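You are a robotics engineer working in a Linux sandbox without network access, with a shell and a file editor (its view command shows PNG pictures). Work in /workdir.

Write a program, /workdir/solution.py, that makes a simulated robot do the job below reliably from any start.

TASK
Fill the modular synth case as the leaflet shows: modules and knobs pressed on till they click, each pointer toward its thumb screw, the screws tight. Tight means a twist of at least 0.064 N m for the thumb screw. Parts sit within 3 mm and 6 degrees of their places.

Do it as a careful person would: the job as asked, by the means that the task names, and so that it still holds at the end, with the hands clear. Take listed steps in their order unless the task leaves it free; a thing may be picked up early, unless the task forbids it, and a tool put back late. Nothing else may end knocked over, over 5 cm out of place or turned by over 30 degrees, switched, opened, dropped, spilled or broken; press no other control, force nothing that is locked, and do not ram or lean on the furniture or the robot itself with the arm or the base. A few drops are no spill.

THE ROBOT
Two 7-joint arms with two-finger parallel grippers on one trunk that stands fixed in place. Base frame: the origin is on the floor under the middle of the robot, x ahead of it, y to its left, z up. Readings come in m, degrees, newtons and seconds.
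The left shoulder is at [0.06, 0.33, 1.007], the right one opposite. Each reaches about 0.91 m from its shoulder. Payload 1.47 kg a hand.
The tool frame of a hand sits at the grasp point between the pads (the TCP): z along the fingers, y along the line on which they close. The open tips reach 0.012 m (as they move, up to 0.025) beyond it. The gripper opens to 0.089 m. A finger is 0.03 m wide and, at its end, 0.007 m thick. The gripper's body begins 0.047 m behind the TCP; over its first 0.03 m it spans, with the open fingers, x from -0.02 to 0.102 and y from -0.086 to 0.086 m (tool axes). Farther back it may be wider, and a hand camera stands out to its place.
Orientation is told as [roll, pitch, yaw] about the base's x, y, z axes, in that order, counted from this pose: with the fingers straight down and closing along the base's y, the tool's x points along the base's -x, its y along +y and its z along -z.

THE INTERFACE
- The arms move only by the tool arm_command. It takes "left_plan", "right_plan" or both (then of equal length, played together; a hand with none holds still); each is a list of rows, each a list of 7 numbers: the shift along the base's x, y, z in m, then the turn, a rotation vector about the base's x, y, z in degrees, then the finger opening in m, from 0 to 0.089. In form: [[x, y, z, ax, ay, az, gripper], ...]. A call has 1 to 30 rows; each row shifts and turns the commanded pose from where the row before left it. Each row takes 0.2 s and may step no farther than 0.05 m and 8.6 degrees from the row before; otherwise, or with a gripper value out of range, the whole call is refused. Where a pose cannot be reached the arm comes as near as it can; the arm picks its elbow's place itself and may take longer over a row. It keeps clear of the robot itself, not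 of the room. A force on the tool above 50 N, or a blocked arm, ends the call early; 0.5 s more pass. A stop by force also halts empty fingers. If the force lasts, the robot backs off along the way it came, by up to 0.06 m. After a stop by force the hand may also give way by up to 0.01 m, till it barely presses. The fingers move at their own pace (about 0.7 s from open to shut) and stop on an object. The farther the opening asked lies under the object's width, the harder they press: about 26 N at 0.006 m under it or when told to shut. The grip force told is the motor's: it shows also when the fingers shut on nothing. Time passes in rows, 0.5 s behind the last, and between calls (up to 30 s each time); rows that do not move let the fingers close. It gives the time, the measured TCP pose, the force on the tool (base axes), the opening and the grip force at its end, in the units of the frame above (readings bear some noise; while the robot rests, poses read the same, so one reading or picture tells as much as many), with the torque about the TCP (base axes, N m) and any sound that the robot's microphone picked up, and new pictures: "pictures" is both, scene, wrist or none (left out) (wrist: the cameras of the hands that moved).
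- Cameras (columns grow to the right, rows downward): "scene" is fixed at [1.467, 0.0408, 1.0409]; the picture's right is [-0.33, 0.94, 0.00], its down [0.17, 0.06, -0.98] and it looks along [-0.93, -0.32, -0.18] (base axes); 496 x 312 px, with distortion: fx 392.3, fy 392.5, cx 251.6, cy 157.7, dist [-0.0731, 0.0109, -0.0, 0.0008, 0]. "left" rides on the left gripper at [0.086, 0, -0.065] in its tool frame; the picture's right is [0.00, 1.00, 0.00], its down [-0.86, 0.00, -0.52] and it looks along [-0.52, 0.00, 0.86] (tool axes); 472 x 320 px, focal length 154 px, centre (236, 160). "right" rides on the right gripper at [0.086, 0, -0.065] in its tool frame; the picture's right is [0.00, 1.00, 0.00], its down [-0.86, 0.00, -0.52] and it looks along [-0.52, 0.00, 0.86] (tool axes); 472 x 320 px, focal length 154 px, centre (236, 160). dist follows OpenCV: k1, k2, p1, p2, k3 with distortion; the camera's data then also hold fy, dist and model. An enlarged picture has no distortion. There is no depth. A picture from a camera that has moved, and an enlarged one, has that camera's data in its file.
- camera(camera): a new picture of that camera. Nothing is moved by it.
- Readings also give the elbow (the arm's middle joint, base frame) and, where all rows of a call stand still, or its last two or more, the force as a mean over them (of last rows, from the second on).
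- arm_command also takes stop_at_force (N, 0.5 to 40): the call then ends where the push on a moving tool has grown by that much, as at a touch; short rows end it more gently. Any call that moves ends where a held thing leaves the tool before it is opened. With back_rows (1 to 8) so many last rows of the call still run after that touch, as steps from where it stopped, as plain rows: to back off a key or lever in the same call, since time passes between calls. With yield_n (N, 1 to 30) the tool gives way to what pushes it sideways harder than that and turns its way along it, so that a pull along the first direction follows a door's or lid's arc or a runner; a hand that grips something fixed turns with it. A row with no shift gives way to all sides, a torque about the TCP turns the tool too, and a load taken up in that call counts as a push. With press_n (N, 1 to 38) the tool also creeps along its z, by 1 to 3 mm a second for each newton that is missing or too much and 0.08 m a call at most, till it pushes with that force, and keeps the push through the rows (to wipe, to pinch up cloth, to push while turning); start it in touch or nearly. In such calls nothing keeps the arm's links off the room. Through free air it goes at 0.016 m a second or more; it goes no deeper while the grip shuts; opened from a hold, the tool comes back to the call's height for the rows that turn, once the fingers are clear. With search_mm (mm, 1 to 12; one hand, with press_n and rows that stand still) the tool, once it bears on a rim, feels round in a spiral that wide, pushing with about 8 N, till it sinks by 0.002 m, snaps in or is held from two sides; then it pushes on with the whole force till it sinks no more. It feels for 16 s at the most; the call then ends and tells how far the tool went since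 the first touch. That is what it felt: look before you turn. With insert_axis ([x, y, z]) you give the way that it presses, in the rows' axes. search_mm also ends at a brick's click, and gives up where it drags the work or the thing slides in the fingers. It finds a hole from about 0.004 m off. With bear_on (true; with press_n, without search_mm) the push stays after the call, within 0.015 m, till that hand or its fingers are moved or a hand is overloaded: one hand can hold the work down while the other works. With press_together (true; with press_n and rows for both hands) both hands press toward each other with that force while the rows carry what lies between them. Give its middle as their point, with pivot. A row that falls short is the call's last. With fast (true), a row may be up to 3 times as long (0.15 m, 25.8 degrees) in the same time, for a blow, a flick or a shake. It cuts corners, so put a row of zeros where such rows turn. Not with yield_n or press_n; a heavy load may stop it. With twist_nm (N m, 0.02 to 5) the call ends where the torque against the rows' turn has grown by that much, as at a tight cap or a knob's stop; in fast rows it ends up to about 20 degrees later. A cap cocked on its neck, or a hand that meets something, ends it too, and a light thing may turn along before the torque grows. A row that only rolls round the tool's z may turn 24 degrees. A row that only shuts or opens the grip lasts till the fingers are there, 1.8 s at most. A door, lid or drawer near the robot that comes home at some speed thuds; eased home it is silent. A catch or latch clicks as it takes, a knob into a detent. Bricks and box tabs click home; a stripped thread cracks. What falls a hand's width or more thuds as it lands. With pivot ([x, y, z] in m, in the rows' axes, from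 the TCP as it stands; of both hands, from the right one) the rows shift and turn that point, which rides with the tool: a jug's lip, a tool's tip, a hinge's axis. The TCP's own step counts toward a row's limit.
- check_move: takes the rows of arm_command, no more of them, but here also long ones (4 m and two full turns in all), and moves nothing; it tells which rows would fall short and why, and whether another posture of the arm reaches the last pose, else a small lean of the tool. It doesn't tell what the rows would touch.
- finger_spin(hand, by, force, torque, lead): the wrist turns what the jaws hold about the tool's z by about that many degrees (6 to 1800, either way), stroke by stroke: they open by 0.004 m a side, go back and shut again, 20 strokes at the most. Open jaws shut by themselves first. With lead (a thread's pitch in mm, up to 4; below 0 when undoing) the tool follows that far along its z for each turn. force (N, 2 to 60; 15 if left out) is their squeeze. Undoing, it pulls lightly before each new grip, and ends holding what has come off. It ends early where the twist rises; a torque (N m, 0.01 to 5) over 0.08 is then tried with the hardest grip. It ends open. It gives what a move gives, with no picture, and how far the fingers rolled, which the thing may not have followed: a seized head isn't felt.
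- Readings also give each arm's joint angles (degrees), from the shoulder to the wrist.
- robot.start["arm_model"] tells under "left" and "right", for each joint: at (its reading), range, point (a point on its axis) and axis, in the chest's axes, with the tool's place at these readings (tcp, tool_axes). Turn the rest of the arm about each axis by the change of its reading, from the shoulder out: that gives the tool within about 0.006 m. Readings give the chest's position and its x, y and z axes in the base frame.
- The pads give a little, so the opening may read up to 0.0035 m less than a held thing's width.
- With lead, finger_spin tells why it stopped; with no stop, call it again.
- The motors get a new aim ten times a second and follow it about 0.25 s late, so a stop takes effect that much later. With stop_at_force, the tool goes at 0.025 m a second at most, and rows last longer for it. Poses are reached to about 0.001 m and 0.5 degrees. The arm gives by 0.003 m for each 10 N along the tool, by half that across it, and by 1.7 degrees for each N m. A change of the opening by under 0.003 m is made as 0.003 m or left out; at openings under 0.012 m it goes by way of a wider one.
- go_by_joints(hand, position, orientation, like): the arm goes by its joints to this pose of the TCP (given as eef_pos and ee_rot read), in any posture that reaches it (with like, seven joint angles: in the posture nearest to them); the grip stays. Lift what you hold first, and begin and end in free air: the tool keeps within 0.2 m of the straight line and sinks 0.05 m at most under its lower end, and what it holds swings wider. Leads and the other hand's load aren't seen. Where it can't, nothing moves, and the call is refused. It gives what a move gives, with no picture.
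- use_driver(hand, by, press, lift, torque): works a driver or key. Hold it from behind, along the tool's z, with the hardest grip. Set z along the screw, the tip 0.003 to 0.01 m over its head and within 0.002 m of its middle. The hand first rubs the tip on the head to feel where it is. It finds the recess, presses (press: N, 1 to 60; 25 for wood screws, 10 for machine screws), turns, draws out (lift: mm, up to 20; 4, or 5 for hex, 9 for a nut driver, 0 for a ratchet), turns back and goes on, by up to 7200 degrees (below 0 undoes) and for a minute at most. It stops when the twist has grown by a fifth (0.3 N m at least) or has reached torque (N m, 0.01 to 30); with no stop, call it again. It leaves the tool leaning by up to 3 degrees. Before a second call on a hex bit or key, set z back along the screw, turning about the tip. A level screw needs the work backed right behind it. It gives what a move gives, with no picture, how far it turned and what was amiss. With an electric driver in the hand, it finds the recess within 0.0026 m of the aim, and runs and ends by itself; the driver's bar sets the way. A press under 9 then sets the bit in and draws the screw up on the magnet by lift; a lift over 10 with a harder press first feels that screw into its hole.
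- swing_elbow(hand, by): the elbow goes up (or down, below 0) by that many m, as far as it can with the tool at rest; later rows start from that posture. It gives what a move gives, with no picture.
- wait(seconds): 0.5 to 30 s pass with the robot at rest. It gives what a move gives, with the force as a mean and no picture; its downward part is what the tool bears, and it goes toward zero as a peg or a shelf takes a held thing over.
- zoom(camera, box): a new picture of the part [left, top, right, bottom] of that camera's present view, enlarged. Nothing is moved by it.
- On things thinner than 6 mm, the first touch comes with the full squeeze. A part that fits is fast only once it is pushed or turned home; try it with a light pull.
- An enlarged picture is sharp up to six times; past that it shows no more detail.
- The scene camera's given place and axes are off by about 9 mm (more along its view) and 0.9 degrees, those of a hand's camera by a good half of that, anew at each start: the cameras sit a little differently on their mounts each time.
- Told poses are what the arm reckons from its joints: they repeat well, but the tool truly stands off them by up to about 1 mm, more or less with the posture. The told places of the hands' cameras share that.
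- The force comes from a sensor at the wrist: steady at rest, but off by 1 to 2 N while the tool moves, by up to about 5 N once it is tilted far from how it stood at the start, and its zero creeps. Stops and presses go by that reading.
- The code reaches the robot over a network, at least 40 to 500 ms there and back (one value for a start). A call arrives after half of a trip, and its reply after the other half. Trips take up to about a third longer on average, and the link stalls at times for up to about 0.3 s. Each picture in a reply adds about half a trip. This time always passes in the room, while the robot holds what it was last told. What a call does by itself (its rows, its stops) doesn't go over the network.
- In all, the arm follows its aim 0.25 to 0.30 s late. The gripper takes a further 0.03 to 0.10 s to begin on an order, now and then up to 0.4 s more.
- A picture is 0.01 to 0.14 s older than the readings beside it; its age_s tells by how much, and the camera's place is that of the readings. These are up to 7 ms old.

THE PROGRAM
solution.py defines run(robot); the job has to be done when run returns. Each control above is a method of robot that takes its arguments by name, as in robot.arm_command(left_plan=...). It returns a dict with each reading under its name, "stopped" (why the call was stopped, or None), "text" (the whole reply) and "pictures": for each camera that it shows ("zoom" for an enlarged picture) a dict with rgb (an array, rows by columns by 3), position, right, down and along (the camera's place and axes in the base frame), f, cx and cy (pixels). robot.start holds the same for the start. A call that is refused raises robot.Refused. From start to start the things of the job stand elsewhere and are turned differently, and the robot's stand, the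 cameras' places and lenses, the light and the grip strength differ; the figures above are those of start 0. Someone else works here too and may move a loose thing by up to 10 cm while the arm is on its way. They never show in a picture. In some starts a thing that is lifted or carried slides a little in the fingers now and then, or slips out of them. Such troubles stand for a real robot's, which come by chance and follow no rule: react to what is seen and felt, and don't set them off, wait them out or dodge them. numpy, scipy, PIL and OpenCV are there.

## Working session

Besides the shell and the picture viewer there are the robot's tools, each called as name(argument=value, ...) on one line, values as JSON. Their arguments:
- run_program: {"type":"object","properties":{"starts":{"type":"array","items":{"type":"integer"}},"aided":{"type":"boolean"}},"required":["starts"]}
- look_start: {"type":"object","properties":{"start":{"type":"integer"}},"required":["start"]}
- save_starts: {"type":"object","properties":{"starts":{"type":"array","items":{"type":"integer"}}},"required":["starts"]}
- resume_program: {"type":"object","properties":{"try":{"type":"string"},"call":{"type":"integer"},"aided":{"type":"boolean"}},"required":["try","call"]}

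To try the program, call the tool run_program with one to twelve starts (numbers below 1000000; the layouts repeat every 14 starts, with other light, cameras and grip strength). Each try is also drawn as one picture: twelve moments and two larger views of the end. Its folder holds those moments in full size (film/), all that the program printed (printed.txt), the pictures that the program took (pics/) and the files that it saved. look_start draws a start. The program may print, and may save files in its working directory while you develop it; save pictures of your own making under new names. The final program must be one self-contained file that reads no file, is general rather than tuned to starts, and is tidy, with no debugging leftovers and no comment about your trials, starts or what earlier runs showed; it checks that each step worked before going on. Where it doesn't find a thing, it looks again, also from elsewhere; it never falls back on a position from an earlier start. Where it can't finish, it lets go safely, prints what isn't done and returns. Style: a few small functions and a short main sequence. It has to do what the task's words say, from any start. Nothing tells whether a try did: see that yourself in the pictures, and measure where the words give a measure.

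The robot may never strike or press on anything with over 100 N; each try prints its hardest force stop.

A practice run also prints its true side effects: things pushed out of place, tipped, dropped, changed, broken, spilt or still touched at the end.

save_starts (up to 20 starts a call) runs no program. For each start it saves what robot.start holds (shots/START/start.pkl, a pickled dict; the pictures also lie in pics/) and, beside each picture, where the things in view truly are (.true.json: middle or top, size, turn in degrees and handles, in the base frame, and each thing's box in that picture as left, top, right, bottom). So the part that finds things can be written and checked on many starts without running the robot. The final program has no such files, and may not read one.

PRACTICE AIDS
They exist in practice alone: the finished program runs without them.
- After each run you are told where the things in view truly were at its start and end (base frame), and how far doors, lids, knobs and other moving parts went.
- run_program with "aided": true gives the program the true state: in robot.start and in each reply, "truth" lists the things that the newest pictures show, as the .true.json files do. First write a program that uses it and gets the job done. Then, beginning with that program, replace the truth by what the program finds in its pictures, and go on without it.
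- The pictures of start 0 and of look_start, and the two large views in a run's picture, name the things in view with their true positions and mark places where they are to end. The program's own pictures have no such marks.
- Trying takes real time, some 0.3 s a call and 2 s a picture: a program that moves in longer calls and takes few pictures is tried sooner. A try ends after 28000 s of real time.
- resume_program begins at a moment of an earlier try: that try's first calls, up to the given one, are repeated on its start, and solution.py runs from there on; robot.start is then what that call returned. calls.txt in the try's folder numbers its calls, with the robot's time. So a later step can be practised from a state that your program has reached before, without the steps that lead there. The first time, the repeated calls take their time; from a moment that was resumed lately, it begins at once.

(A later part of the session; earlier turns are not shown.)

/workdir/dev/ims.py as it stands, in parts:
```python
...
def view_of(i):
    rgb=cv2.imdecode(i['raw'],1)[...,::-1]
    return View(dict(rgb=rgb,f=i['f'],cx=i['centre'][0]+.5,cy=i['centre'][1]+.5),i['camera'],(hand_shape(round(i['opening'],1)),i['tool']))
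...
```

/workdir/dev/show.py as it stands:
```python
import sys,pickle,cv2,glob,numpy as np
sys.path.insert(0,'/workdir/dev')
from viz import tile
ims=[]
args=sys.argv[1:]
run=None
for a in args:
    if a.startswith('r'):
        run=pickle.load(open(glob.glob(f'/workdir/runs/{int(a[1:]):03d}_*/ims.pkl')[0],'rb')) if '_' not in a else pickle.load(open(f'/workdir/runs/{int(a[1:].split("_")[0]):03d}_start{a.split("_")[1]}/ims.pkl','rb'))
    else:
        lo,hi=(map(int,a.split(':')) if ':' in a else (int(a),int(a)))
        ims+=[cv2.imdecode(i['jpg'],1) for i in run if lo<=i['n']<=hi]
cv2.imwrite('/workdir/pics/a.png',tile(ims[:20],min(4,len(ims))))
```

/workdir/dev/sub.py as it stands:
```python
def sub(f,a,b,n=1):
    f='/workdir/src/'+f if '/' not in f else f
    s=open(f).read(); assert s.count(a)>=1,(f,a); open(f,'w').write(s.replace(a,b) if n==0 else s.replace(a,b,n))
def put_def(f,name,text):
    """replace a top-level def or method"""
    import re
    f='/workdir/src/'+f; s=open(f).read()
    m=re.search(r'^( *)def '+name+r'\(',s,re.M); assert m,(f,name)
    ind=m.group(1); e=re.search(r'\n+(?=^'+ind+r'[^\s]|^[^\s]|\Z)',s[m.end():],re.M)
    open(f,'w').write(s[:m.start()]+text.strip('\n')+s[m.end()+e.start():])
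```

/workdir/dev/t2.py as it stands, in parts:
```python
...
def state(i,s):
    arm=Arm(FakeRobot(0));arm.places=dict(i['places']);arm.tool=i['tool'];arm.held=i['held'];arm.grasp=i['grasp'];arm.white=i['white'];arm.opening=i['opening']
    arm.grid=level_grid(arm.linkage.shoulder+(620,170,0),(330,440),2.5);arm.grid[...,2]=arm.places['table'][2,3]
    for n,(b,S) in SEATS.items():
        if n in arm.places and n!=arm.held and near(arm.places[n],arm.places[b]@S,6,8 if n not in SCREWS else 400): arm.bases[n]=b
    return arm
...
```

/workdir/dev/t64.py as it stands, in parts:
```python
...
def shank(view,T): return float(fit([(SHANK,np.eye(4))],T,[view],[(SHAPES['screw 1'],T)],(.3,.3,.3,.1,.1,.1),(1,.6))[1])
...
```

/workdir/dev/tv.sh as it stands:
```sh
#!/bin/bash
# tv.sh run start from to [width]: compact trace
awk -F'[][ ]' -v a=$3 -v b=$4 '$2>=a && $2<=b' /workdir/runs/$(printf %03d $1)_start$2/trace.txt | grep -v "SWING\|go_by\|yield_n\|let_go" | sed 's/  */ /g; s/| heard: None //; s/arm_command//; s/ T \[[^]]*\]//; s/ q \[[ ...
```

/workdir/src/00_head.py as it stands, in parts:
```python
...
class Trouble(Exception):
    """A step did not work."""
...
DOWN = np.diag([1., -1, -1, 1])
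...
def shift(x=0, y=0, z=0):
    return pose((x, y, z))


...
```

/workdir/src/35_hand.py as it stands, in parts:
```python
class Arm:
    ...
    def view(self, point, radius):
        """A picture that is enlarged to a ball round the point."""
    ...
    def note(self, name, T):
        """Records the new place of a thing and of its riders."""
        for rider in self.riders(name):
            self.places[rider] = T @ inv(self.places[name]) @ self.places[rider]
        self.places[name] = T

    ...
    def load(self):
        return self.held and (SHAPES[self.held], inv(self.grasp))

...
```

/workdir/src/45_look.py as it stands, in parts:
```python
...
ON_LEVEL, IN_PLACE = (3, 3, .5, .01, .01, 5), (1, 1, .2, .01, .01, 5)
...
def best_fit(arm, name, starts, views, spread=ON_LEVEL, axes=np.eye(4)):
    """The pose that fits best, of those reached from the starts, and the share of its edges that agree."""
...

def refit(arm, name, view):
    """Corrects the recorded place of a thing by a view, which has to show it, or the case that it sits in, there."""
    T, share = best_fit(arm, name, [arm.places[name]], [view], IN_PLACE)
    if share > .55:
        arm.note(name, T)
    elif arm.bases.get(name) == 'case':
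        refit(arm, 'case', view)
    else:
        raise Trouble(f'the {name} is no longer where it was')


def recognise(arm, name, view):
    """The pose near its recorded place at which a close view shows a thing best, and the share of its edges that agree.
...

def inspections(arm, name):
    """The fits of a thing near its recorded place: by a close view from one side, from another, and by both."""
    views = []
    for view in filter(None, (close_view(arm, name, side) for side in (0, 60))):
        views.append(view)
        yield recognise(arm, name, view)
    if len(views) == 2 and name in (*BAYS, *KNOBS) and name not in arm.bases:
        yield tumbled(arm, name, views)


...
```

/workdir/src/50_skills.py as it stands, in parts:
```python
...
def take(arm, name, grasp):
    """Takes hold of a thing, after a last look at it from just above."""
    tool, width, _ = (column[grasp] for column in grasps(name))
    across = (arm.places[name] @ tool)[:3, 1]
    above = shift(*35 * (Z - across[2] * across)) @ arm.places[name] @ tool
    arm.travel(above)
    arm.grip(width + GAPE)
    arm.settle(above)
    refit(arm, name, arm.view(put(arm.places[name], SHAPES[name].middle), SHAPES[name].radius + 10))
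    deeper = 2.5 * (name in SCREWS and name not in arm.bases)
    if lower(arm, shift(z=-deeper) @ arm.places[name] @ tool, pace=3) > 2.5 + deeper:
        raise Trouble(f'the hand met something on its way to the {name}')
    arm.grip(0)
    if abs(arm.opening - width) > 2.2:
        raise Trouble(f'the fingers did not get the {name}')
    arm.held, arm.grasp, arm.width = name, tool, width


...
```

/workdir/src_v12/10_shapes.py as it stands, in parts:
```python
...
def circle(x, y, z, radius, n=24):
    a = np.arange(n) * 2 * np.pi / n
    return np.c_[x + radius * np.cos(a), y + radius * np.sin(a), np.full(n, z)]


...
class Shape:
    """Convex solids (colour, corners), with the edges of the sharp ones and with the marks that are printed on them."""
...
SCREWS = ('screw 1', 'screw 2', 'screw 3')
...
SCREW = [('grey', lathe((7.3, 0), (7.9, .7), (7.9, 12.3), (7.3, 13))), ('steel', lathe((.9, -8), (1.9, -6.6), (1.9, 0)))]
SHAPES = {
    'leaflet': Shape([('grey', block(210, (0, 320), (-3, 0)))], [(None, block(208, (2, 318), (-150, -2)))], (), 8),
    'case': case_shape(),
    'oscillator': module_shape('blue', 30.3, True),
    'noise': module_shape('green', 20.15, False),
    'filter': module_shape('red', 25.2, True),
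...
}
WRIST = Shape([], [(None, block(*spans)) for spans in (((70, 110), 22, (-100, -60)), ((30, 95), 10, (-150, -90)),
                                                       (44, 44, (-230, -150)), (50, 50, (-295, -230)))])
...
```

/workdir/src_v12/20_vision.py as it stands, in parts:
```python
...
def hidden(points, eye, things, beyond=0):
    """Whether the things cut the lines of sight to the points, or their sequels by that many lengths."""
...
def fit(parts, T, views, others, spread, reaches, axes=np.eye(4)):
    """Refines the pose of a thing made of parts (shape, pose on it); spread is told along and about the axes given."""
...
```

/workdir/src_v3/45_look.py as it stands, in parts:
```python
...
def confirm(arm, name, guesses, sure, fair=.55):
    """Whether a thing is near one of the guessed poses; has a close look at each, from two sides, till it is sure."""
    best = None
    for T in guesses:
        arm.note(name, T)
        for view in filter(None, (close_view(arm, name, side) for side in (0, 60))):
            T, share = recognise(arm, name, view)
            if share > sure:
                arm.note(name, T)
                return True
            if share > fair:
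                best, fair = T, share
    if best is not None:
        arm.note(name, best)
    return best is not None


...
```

```bash
cd /workdir && export OMP_NUM_THREADS=1 && python -c "
import pickle,numpy as np
out=pickle.load(open('/tmp/shank.pkl','rb'))
for o in out:
    if o[7]>.62 and o[7]>o[6]+.1: print(*o)
print()
for o in out:
    if o[0]==52 and o[1]==830 and o[2]>125: print(*o)
" | head -90; python dev/show.py r52_827 126:130 133:137; dev/tv.sh 52 827 280 420 200 | head -70
```

```text
42 511 151 0.76 1.0 190 0.0 0.63
44 605 179 0.6 -0.0 175 0.36 0.63
45 620 146 0.71 1.0 192 0.0 1.0
45 620 149 0.91 1.0 192 0.0 1.0
45 620 152 0.89 1.0 192 0.0 1.0
45 620 165 0.82 0.0 148 0.45 0.9
45 620 175 0.83 1.0 192 0.0 1.0
48 724 206 0.79 1.0 190 0.0 0.98
48 724 209 0.83 1.0 193 0.0 0.96
48 724 212 0.84 1.0 192 0.0 0.98
48 724 215 0.84 1.0 192 0.0 0.98
49 806 172 0.67 1.0 177 0.0 0.63
50 813 173 0.88 -1.0 144 0.21 1.0
52 830 137 0.72 -0.0 191 0.29 0.82
52 830 138 0.89 -0.0 158 0.8 0.92
52 830 142 0.9 1.0 190 0.0 0.9
52 830 179 0.96 1.0 189 0.0 0.92
52 830 180 0.98 1.0 155 0.0 0.96
52 830 185 0.79 1.0 189 0.0 0.88
52 830 186 0.93 1.0 155 0.0 0.96
52 830 191 0.98 1.0 189 0.0 0.9
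52 830 192 0.97 1.0 155 0.0 0.98
52 830 197 0.77 1.0 189 0.0 0.88
52 830 198 0.94 1.0 156 0.0 0.98
52 830 203 0.82 1.0 190 0.0 0.9
52 830 204 0.98 1.0 155 0.0 0.8
52 830 209 0.9 1.0 189 0.0 0.88
52 830 210 0.97 1.0 156 0.0 0.96
52 830 215 0.98 1.0 188 0.0 1.0
52 830 216 0.98 1.0 155 0.0 0.89
52 830 221 0.97 1.0 189 0.0 0.96
52 830 222 0.97 1.0 155 0.0 0.97
52 830 227 0.99 1.0 189 0.0 0.9
52 830 228 0.95 1.0 155 0.0 0.98
52 830 233 0.79 1.0 190 0.0 0.88
52 830 235 0.78 1.0 189 0.0 0.86
52 830 236 0.93 1.0 155 0.0 1.0
52 830 241 0.92 1.0 190 0.0 0.96
52 830 242 0.95 1.0 155 0.0 0.96
52 830 247 0.83 1.0 188 0.0 0.86
52 830 248 0.97 1.0 155 0.0 0.96
52 830 253 0.81 1.0 189 0.0 0.88
52 830 254 0.98 1.0 156 0.0 0.81
52 834 188 0.95 1.0 157 0.0 0.64

52 830 129 0.97 -0.0 249 1.0 0.36
52 830 130 0.95 -0.0 145 0.97 0.34
52 830 134 0.83 -1.0 185 0.98 0.0
52 830 135 0.93 -1.0 146 1.0 0.0
52 830 137 0.72 -0.0 191 0.29 0.82
52 830 138 0.89 -0.0 158 0.8 0.92
52 830 142 0.9 1.0 190 0.0 0.9
52 830 144 0.95 -0.0 188 0.86 0.3
52 830 145 0.97 -0.0 158 1.0 0.29
52 830 149 0.86 1.0 189 0.0 0.25
52 830 151 0.9 0.0 190 0.97 0.23
52 830 152 0.97 -0.0 159 0.81 0.31
52 830 154 0.92 0.0 192 0.87 0.41
52 830 155 0.92 -0.0 159 1.0 0.31
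52 830 159 0.98 1.0 189 0.0 0.25
52 830 163 0.99 1.0 189 0.0 0.39
52 830 164 0.98 1.0 155 0.0 0.35
52 830 169 0.75 1.0 189 0.0 0.18
52 830 171 0.86 1.0 189 0.0 0.17
52 830 172 0.95 1.0 155 0.0 0.36
52 830 177 0.74 1.0 189 0.0 0.34
52 830 179 0.96 1.0 189 0.0 0.92
52 830 180 0.98 1.0 155 0.0 0.96
52 830 185 0.79 1.0 189 0.0 0.88
52 830 186 0.93 1.0 155 0.0 0.96
52 830 191 0.98 1.0 189 0.0 0.9
52 830 192 0.97 1.0 155 0.0 0.98
52 830 197 0.77 1.0 189 0.0 0.88
52 830 198 0.94 1.0 156 0.0 0.98
52 830 203 0.82 1.0 190 0.0 0.9
52 830 204 0.98 1.0 155 0.0 0.8
52 830 209 0.9 1.0 189 0.0 0.88
52 830 210 0.97 1.0 156 0.0 0.96
52 830 215 0.98 1.0 188 0.0 1.0
52 830 216 0.98 1.0 155 0.0 0.89
52 830 221 0.97 1.0 189 0.0 0.96
52 830 222 0.97 1.0 155 0.0 0.97
52 830 227 0.99 1.0 189 0.0 0.9
52 830 228 0.95 1.0 155 0.0 0.98
52 830 233 0.79 1.0 190 0.0 0.88
52 830 235 0.78 1.0 189 0.0 0.86
52 830 236 0.93 1.0 155 0.0 1.0
52 830 241 0.92 1.0 190 0.0 0.96
52 830 242 0.95 1.0 155 0.0 0.96
52 830 247 0.83 1.0 188 0.0 0.86
[282] *  {'stop_at_force': 3} | stop:  7 : touch F [0.3, 0.1, 0.5] p [0.4575, -0.423, 0.7695] w 0.0
[283] *  {'stop_at_force': 20} | stop: F [-0.9, -1.4, 6.3] p [0.4487, -0.4207, 0.7695] w 0.0
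[286] locate screw 3
[293] fit 133 screw 3 0.95 [ 453.5 -418.2 737. ] d [-3.1 0.2 -0.2 -0. 0. 0.5]
[293] plan screw 3 w21 c0.30 t10@-9 > t10@-0 table [ 540.4 -106.1 755.9] False 100.0s
[297] fit 134 screw 3 0.28 [ 453. -417.8 737.1] d [-0.5 0.4 0. 0. -0. -1.6]
[297] !! TROUBLE the screw 3 is no longer where it was
[297] recover
[301] stand screw 3
[301] locate block
[309] fit 135 block 1.00 [ 525.1 -272. 736.7] d [ 0.2 -0.2 0.1 -0. -0. -0.1]
[309] locate screw 3
[315] fit 136 screw 3 0.94 [ 453.6 -418.3 737. ] d [ 0.1 -0.1 -0. 0. -0. -0.4]
[315] plan screw 3 w21 c0.24 t10@-10 > t10@30 table [ 546.7 -104.4 758.1] False 54.4s
[320] fit 137 screw 3 0.32 [ 453.2 -419. 737. ] d [-0.3 -0.7 0. 0. -0. 2.8]
[320] !! TROUBLE the screw 3 is no longer where it was
[320] recover
[324] stand screw 3
[324] locate block
[330] fit 138 block 1.00 [ 525. -271.7 736.7] d [-0.1 0.2 0.1 -0. 0. 0. ]
[330] locate screw 3
[335] fit 139 screw 3 0.95 [ 453.2 -418.5 737. ] d [-0.4 -0.2 0. -0. 0. 0.3]
[335] tow screw 3
[340] *  {'stop_at_force': 3} | stop:  6 : touch F [0.4, 0.0, 0.8] p [0.4585, -0.4236, 0.7726] w 0.0
[344] locate screw 3
[348] fit 140 screw 3 0.93 [ 447.5 -417.1 737. ] d [-0.1 0.4 -0. 0. -0. -1.2]
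[348] plan screw 3 w16 c0.63 t50@-101 > t50@90 table [ 543.8 -109.6 756.3] False 80.0s
[359] fit 141 screw 3 0.84 [ 448. -417.5 737.1] d [ 0.5 -0.4 0. 0. -0. 0.2]
[360] *  {'stop_at_force': 3} | stop:  14 : touch F [0.7, 0.2, 0.6] p [0.4492, -0.414, 0.7578] w 0.0248
[379] fit 142 screw 3 held 0.91 [ 543.7 -105.8 758.5] d [-0. -0.4 -4. -5.8 -0.1 0.4]
[382] set_down
[383] *  {'stop_at_force': 3} | stop:  11 : touch F [0.8, 0.0, 0.8] p [0.5436, -0.1115, 0.7571] w 0.016
[386] locate screw 3
[395] fit 143 screw 3 0.91 [ 545.4 -105.6 737. ] d [1.8 0.4 2.9 0.1 0. 0.2]
[395] plan screw 3 w16 c0.36 t10@-90 > t75@-75 block [ 485. -256.6 769. ] True 1.5s
[403] fit 144 screw 3 0.89 [ 545.8 -106.6 737.2] d [ 0.4 -0.9 0.2 0. -0. -0.7]
[404] *  {'stop_at_force': 3} | stop:  13 : touch F [0.4, 0.0, 1.0] p [0.5464, -0.087, 0.7576] w 0.0248
[404] !! TROUBLE the hand met something on its way to the screw 3
[404] recover
[408] stand screw 3
[408] locate block
[416] fit 145 block 1.00 [ 525. -271.7 736.6] d [ 0. -0. -0.1 0. -0. 0.1]
[416] locate screw 3
```

View /workdir/pics/a.png

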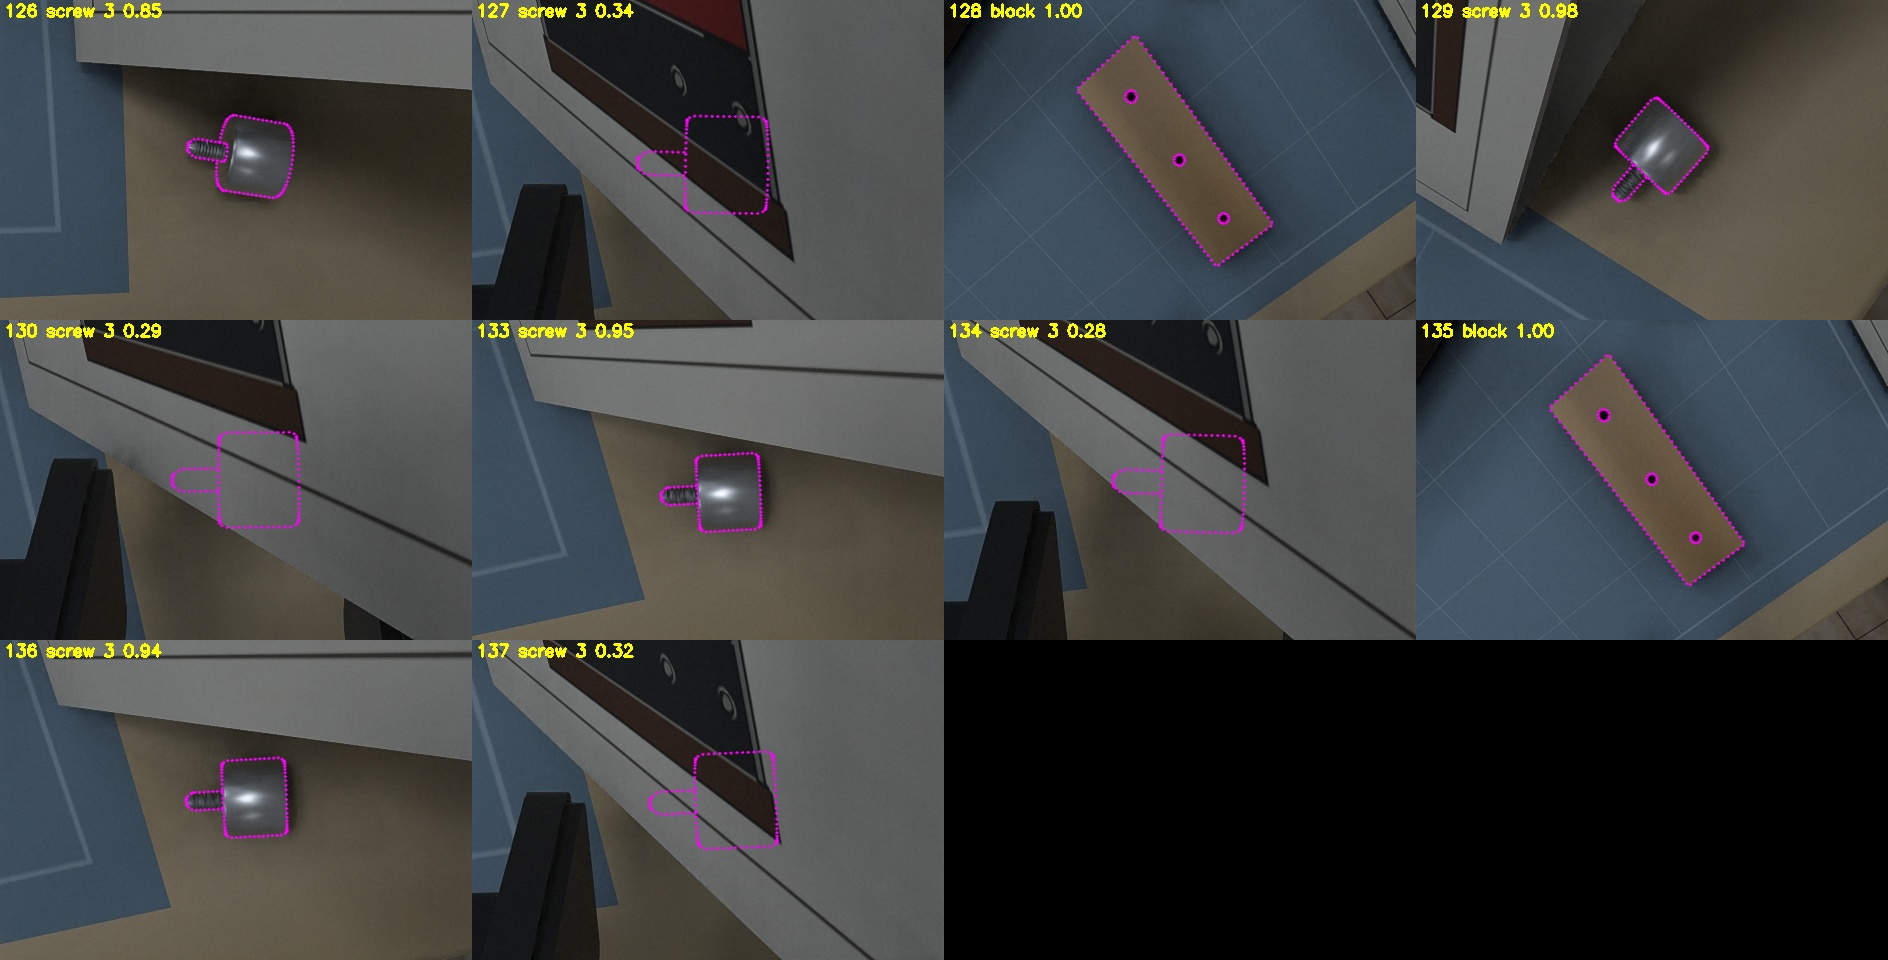

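```bash
cd /workdir && export OMP_NUM_THREADS=1 && python dev/show.py r50_813 172:174 r45_620 165 r42_511 151 r44_605 179 r49_806 172 r52_834 188; dev/tv.sh 52 828 520 575 230 | grep -v "fit" | head -30; echo; dev/tv.sh 52 834 250 450 170 | grep -E "plan|TROUBLE|tow|held" | head -40
```

```text
[520] plan blue knob w20 c0.62 t10@23 > t10@64 oscillator [ 762.4 -152.4 800.7] True 1.3s
[541] *  {'stop_at_force': 3} | stop:  7 : touch F [1.3, 0.1, 1.9] p [0.764, -0.1529, 0.8022] w 0.0195
[550] *  {'stop_at_force': 3} | stop:  6 : touch F [0.6, 0.4, 2.0] p [0.7665, -0.1526, 0.815] w 0.0
[551] *  {'stop_at_force': 18} | stop:  6 : touch F [0.0, 0.5, 3.2] p [0.7669, -0.1524, 0.815] w 0.0
[552] *  {'stop_at_force': 26} | stop:  7 : touch F [-0.1, 0.6, 5.1] p [0.767, -0.1525, 0.8149] w 0.0
[553] *  {'stop_at_force': 34} | stop:  9 : touch F [0.2, 0.6, 5.1] p [0.7676, -0.1524, 0.8149] w 0.0
[556] !! TROUBLE the blue knob did not click
[556] recover
[560] push_on blue knob
[560] bring_case
[560] locate case
[565] locate blue knob
[567] plan blue knob w20 c0.62 t10@-15 > t10@-11 oscillator [ 763.8 -153.5 800.5] True 1.5s

[253] plan screw 3 w16 c0.35 t10@178 > t75@-90 block [ 561.6 -254.2 769.9] True 15.0s
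[271] fit 131 screw 3 held 0.90 [ 561.9 -272.3 779.5] d [ 0. -0.3 -0.8 -0.4 -0.3 0.3]
[275] fit 133 screw 3 held 0.90 [ 561.8 -271.9 772.1] d [-0. 0. 0. 0.2 0.1 -0.7]
[301] plan screw 2 w16 c0.89 t0@-48 > t0@0 table [527.8 -61.6 758.4] False 119.8s
[315] *  {} | stop:  9 : the held thing left the tool F [0.7, 0.6, 0.6] p [0.5279, -0.0616, 0.7835] w 0.0
[315] !! TROUBLE a move was  9 (right hand): the held thing left the tool; the commanded pose is now the measured one
[329] plan screw 2 w16 c0.35 t10@-150 > t75@-90 block [ 525.3 -254.6 769.8] True 3.7s
[344] *  {} | stop:  4 : the held thing left the tool F [0.2, 1.0, 0.7] p [0.5137, -0.2151, 0.7843] w 0.0
[344] !! TROUBLE a move was  4 (right hand): the held thing left the tool; the commanded pose is now the measured one
[355] plan screw 2 none
[355] tow screw 2
[371] plan screw 2 none
[371] tow screw 2
[388] plan screw 2 none
[388] tow screw 2
[403] plan screw 2 none
[403] tow screw 2
[419] plan screw 2 none
[419] tow screw 2
[435] plan screw 2 none
[435] tow screw 2
[445] !! TROUBLE the screw 2 was taken anew too often
```

View /workdir/pics/a.png

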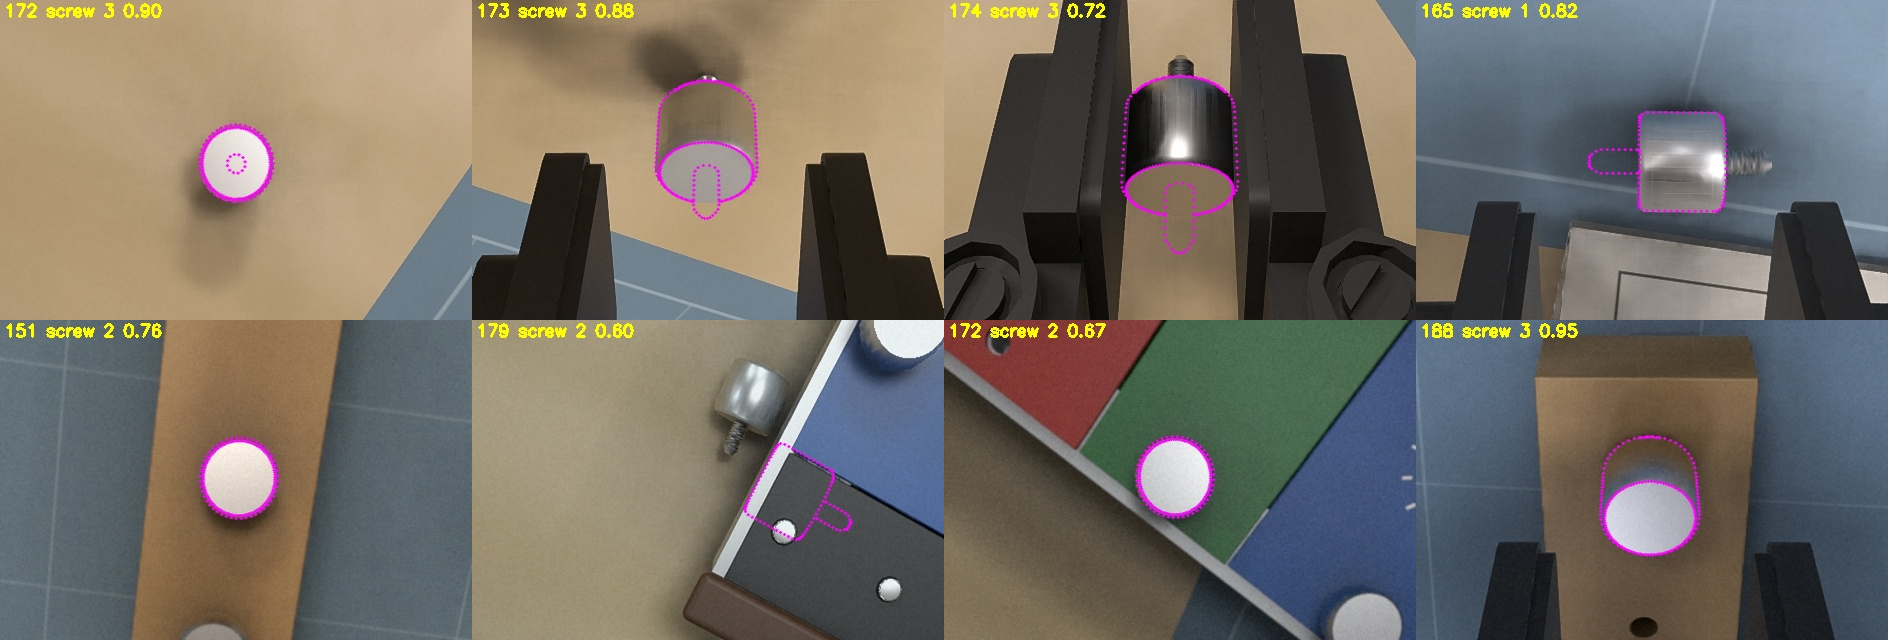

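```bash
cd /workdir && export OMP_NUM_THREADS=1 && dev/tv.sh 52 834 344 480 170 | grep -E "plan|TROUBLE|tow|fit" | head -40; python dev/show.py r52_834 141:156
```

```text
[344] !! TROUBLE a move was  4 (right hand): the held thing left the tool; the commanded pose is now the measured one
[353] fit 141 block 1.00 [ 525.4 -272.3 737. ] d [ 0. -0.2 -0. 0. 0. 0.7]
[355] fit 142 screw 2 0.90 [ 489.1 -246.8 740.3] d [-12.7 -20.6 1.8 150.7 -57.7 -65.6]
[355] plan screw 2 none
[355] tow screw 2
[371] fit 143 screw 2 0.92 [ 488.3 -247.5 740.3] d [ -8.5 -13.6 0. -0. -0. 154.1]
[371] plan screw 2 none
[371] tow screw 2
[388] fit 144 screw 2 0.88 [ 488.3 -248. 740.2] d [-10.8 -11. -0.1 -0. -0. 76.7]
[388] plan screw 2 none
[388] tow screw 2
[403] fit 145 screw 2 0.89 [ 488.2 -248.6 740.1] d [-10.4 -11.3 -0.1 -0. -0. 90.3]
[403] plan screw 2 none
[403] tow screw 2
[419] fit 146 screw 2 0.93 [ 488.5 -248.7 740.2] d [ -7.6 -13.1 0. -0. 0. 1.1]
[419] plan screw 2 none
[419] tow screw 2
[435] fit 147 screw 2 0.92 [ 487.9 -249.1 740.1] d [ -8.3 -13.6 -0.1 -0. -0. 26.1]
[435] plan screw 2 none
[435] tow screw 2
[445] !! TROUBLE the screw 2 was taken anew too often
[454] fit 148 block 1.00 [ 525.1 -274.3 737. ] d [-0.3 -2. 0. -0. 0. 1.9]
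[456] fit 149 screw 2 0.86 [ 487.1 -249.9 740.2] d [ -4.4 -15.2 0.1 -0. 0. -27.3]
[456] tow screw 2
[471] fit 150 screw 2 0.87 [ 487. -250.4 740.3] d [ -10.6 -10.9 0. 0. 0. -165.5]
[471] plan screw 2 none
[471] tow screw 2
```

View /workdir/pics/a.png

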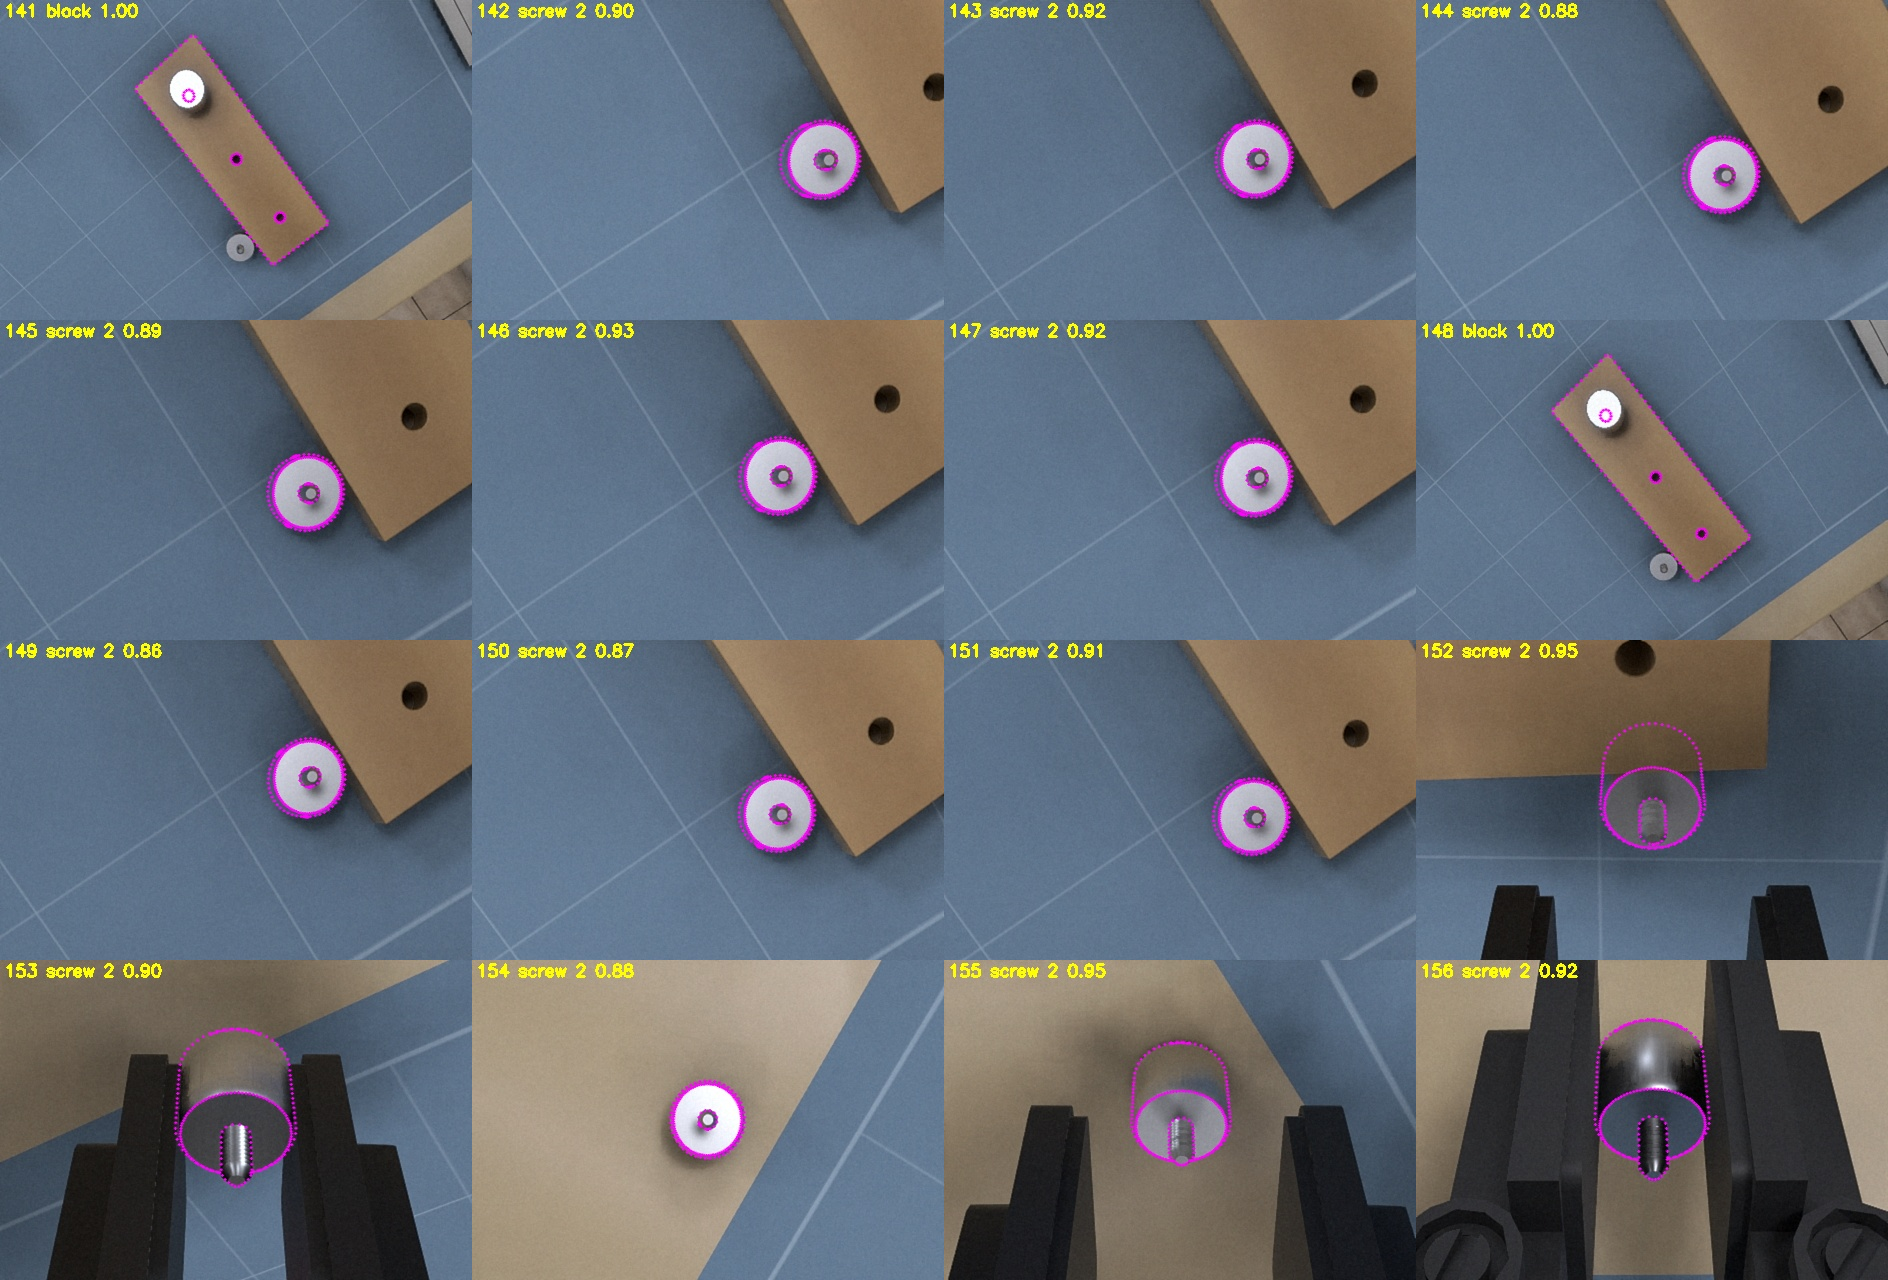

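```bash
cd /workdir && export OMP_NUM_THREADS=1 && cp -r src src_v13 && python - <<'E'
import sys
sys.path.insert(0,'dev')
from sub import *
sub('10_shapes.py',"WRIST = Shape(","SHANK, END_FOR_END = Shape(SCREW[1:], step=.5), shift(z=13) @ DOWN\nWRIST = Shape(")
sub('45_look.py','''def inspections(arm, name):''','''def shank_astray(view, T):
    """Whether a view shows the shank of a screw at the other end of its head than the pose has it."""
    here, there = (fit([(SHANK, np.eye(4))], P, [view], [(SHAPES['screw 1'], P)], (.3, .3, .3, .1, .1, .1), (1, .6))[1]
                   for P in (T, T @ END_FOR_END))
    return there > max(.72, here + .15)


def inspections(arm, name):''')
sub('45_look.py','''        yield recognise(arm, name, view)
''','''        T, share = recognise(arm, name, view)
        if name in SCREWS and name not in arm.fast and shank_astray(view, T):
            T, share = (T, 0) if name in arm.bases else best_fit(arm, name, [T @ END_FOR_END], [view])
        yield T, share
''')
sub('45_look.py','''    """Corrects the recorded place of a thing by a view, which has to show it, or the case that it sits in, there."""
    T, share''','''    """Corrects the recorded place of a thing by a view, which has to show it, or the case that it sits in, there."""
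    if hidden(arm.places[name][None, :3, 3], view.camera[:3, 3], [(SHAPES['leaflet'], arm.places['leaflet'])])[0]:
        return
    T, share''')
sub('50_skills.py',"> 2.5 + deeper:","> 3.2 + deeper:")
E
./build.sh dev/trace.py && cat > dev/t65.py <<'E'
from t2 import *
import re
n=0
for f in sorted(glob.glob('/workdir/runs/05[02]*/ims.pkl')+glob.glob('/workdir/runs/04[69]*/ims.pkl')):
    run,s=map(int,re.findall(r'runs/(\d+)_start(\d+)',f)[0])
    for i in pickle.load(open(f,'rb')):
        P=i['places']
        if 'leaflet' in P and i['name'] in P and i['name']!='leaflet' and i['held']!=i['name'] and len(i['starts'])==1:
            n+=1
            if hidden(P[i['name']][None,:3,3],i['camera'][:3,3],[(SHAPES['leaflet'],P['leaflet'])])[0]: print(run,s,i['n'],i['name'],round(i['share'],2))
print(n)
I=ims(52,830)
for k in (137,142,179):
    i=I[k];arm=state(i,0);v=view_of(i);print(k,shank_astray(v,i['T']),best_fit(arm,i['name'],[i['T']@END_FOR_END],[v])[1])
E
cd dev && python t65.py
```

```text
loads
52 827 127 screw 3 0.34
1874
137 True 0.72492814
142 True 0.9529412
179 True 0.9705882
```

```bash
cd /workdir && export OMP_NUM_THREADS=1 && python - <<'E'
import sys
sys.path.insert(0,'dev')
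from sub import *
put_def('45_look.py','refit','''def refit(arm, name, view):
    """Corrects the recorded place of a thing by a view. That has to show it there, or its case, unless the leaflet is in the way."""
    T, share = best_fit(arm, name, [arm.places[name]], [view], IN_PLACE)
    if share > .55:
        arm.note(name, T)
    elif arm.bases.get(name) == 'case':
        refit(arm, 'case', view)
    elif not hidden(circle(*T[:3, 3], 20), view.camera[:3, 3], [(SHAPES['leaflet'], arm.places['leaflet'])]).any():
        raise Trouble(f'the {name} is no longer where it was')
''')
E
./build.sh dev/trace.py && sed -i "s/hidden(P\[i\['name'\]\]\[None,:3,3\],i\['camera'\]\[:3,3\],\[(SHAPES\['leaflet'\],P\['leaflet'\])\])\[0\]/hidden(circle(*i['T'][:3,3],20),i['camera'][:3,3],[(SHAPES['leaflet'],P['leaflet'])]).any()/" dev/t65.py && cd dev && python t65.py; sed -n 105,122p ../src/45_look.py
```

```text
loads
49 808 142 screw 2 0.23
49 808 144 screw 2 0.17
49 808 155 screw 2 0.22
49 808 157 screw 2 0.18
49 808 168 screw 2 0.24
49 808 179 screw 2 0.24
52 827 127 screw 3 0.34
52 827 130 screw 3 0.29
52 827 134 screw 3 0.28
52 827 137 screw 3 0.32
1874
137 True 0.72492814
142 True 0.9529412
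179 True 0.9705882
    worth = [score * (1 if name in SCREWS else best_fit(arm, name, [T], views)[1] ** 2) for score, T in found]
    return [found[k][1] for k in np.argsort(worth)[::-1]]


def take_stock(arm, views, names):
    """Finds things that rest on the table, roughly."""
    chart = Chart(views, arm.grid, arm.white)
    for name in names:
        found = sightings(arm, name, chart, rests(name)[:3 if name in BAYS else 1], 1 if name == 'leaflet' else 10)
        if not found:
            raise Trouble(f'the {name} was not found')
        T = ranked(arm, name, views, found)[0]
        arm.places[name] = best_fit(arm, name, [T], views)[0] if name == 'case' else T


def find_table(arm, views):
    """Finds the table's height, at which the views of the case agree best."""
    def sharpness(z):
```

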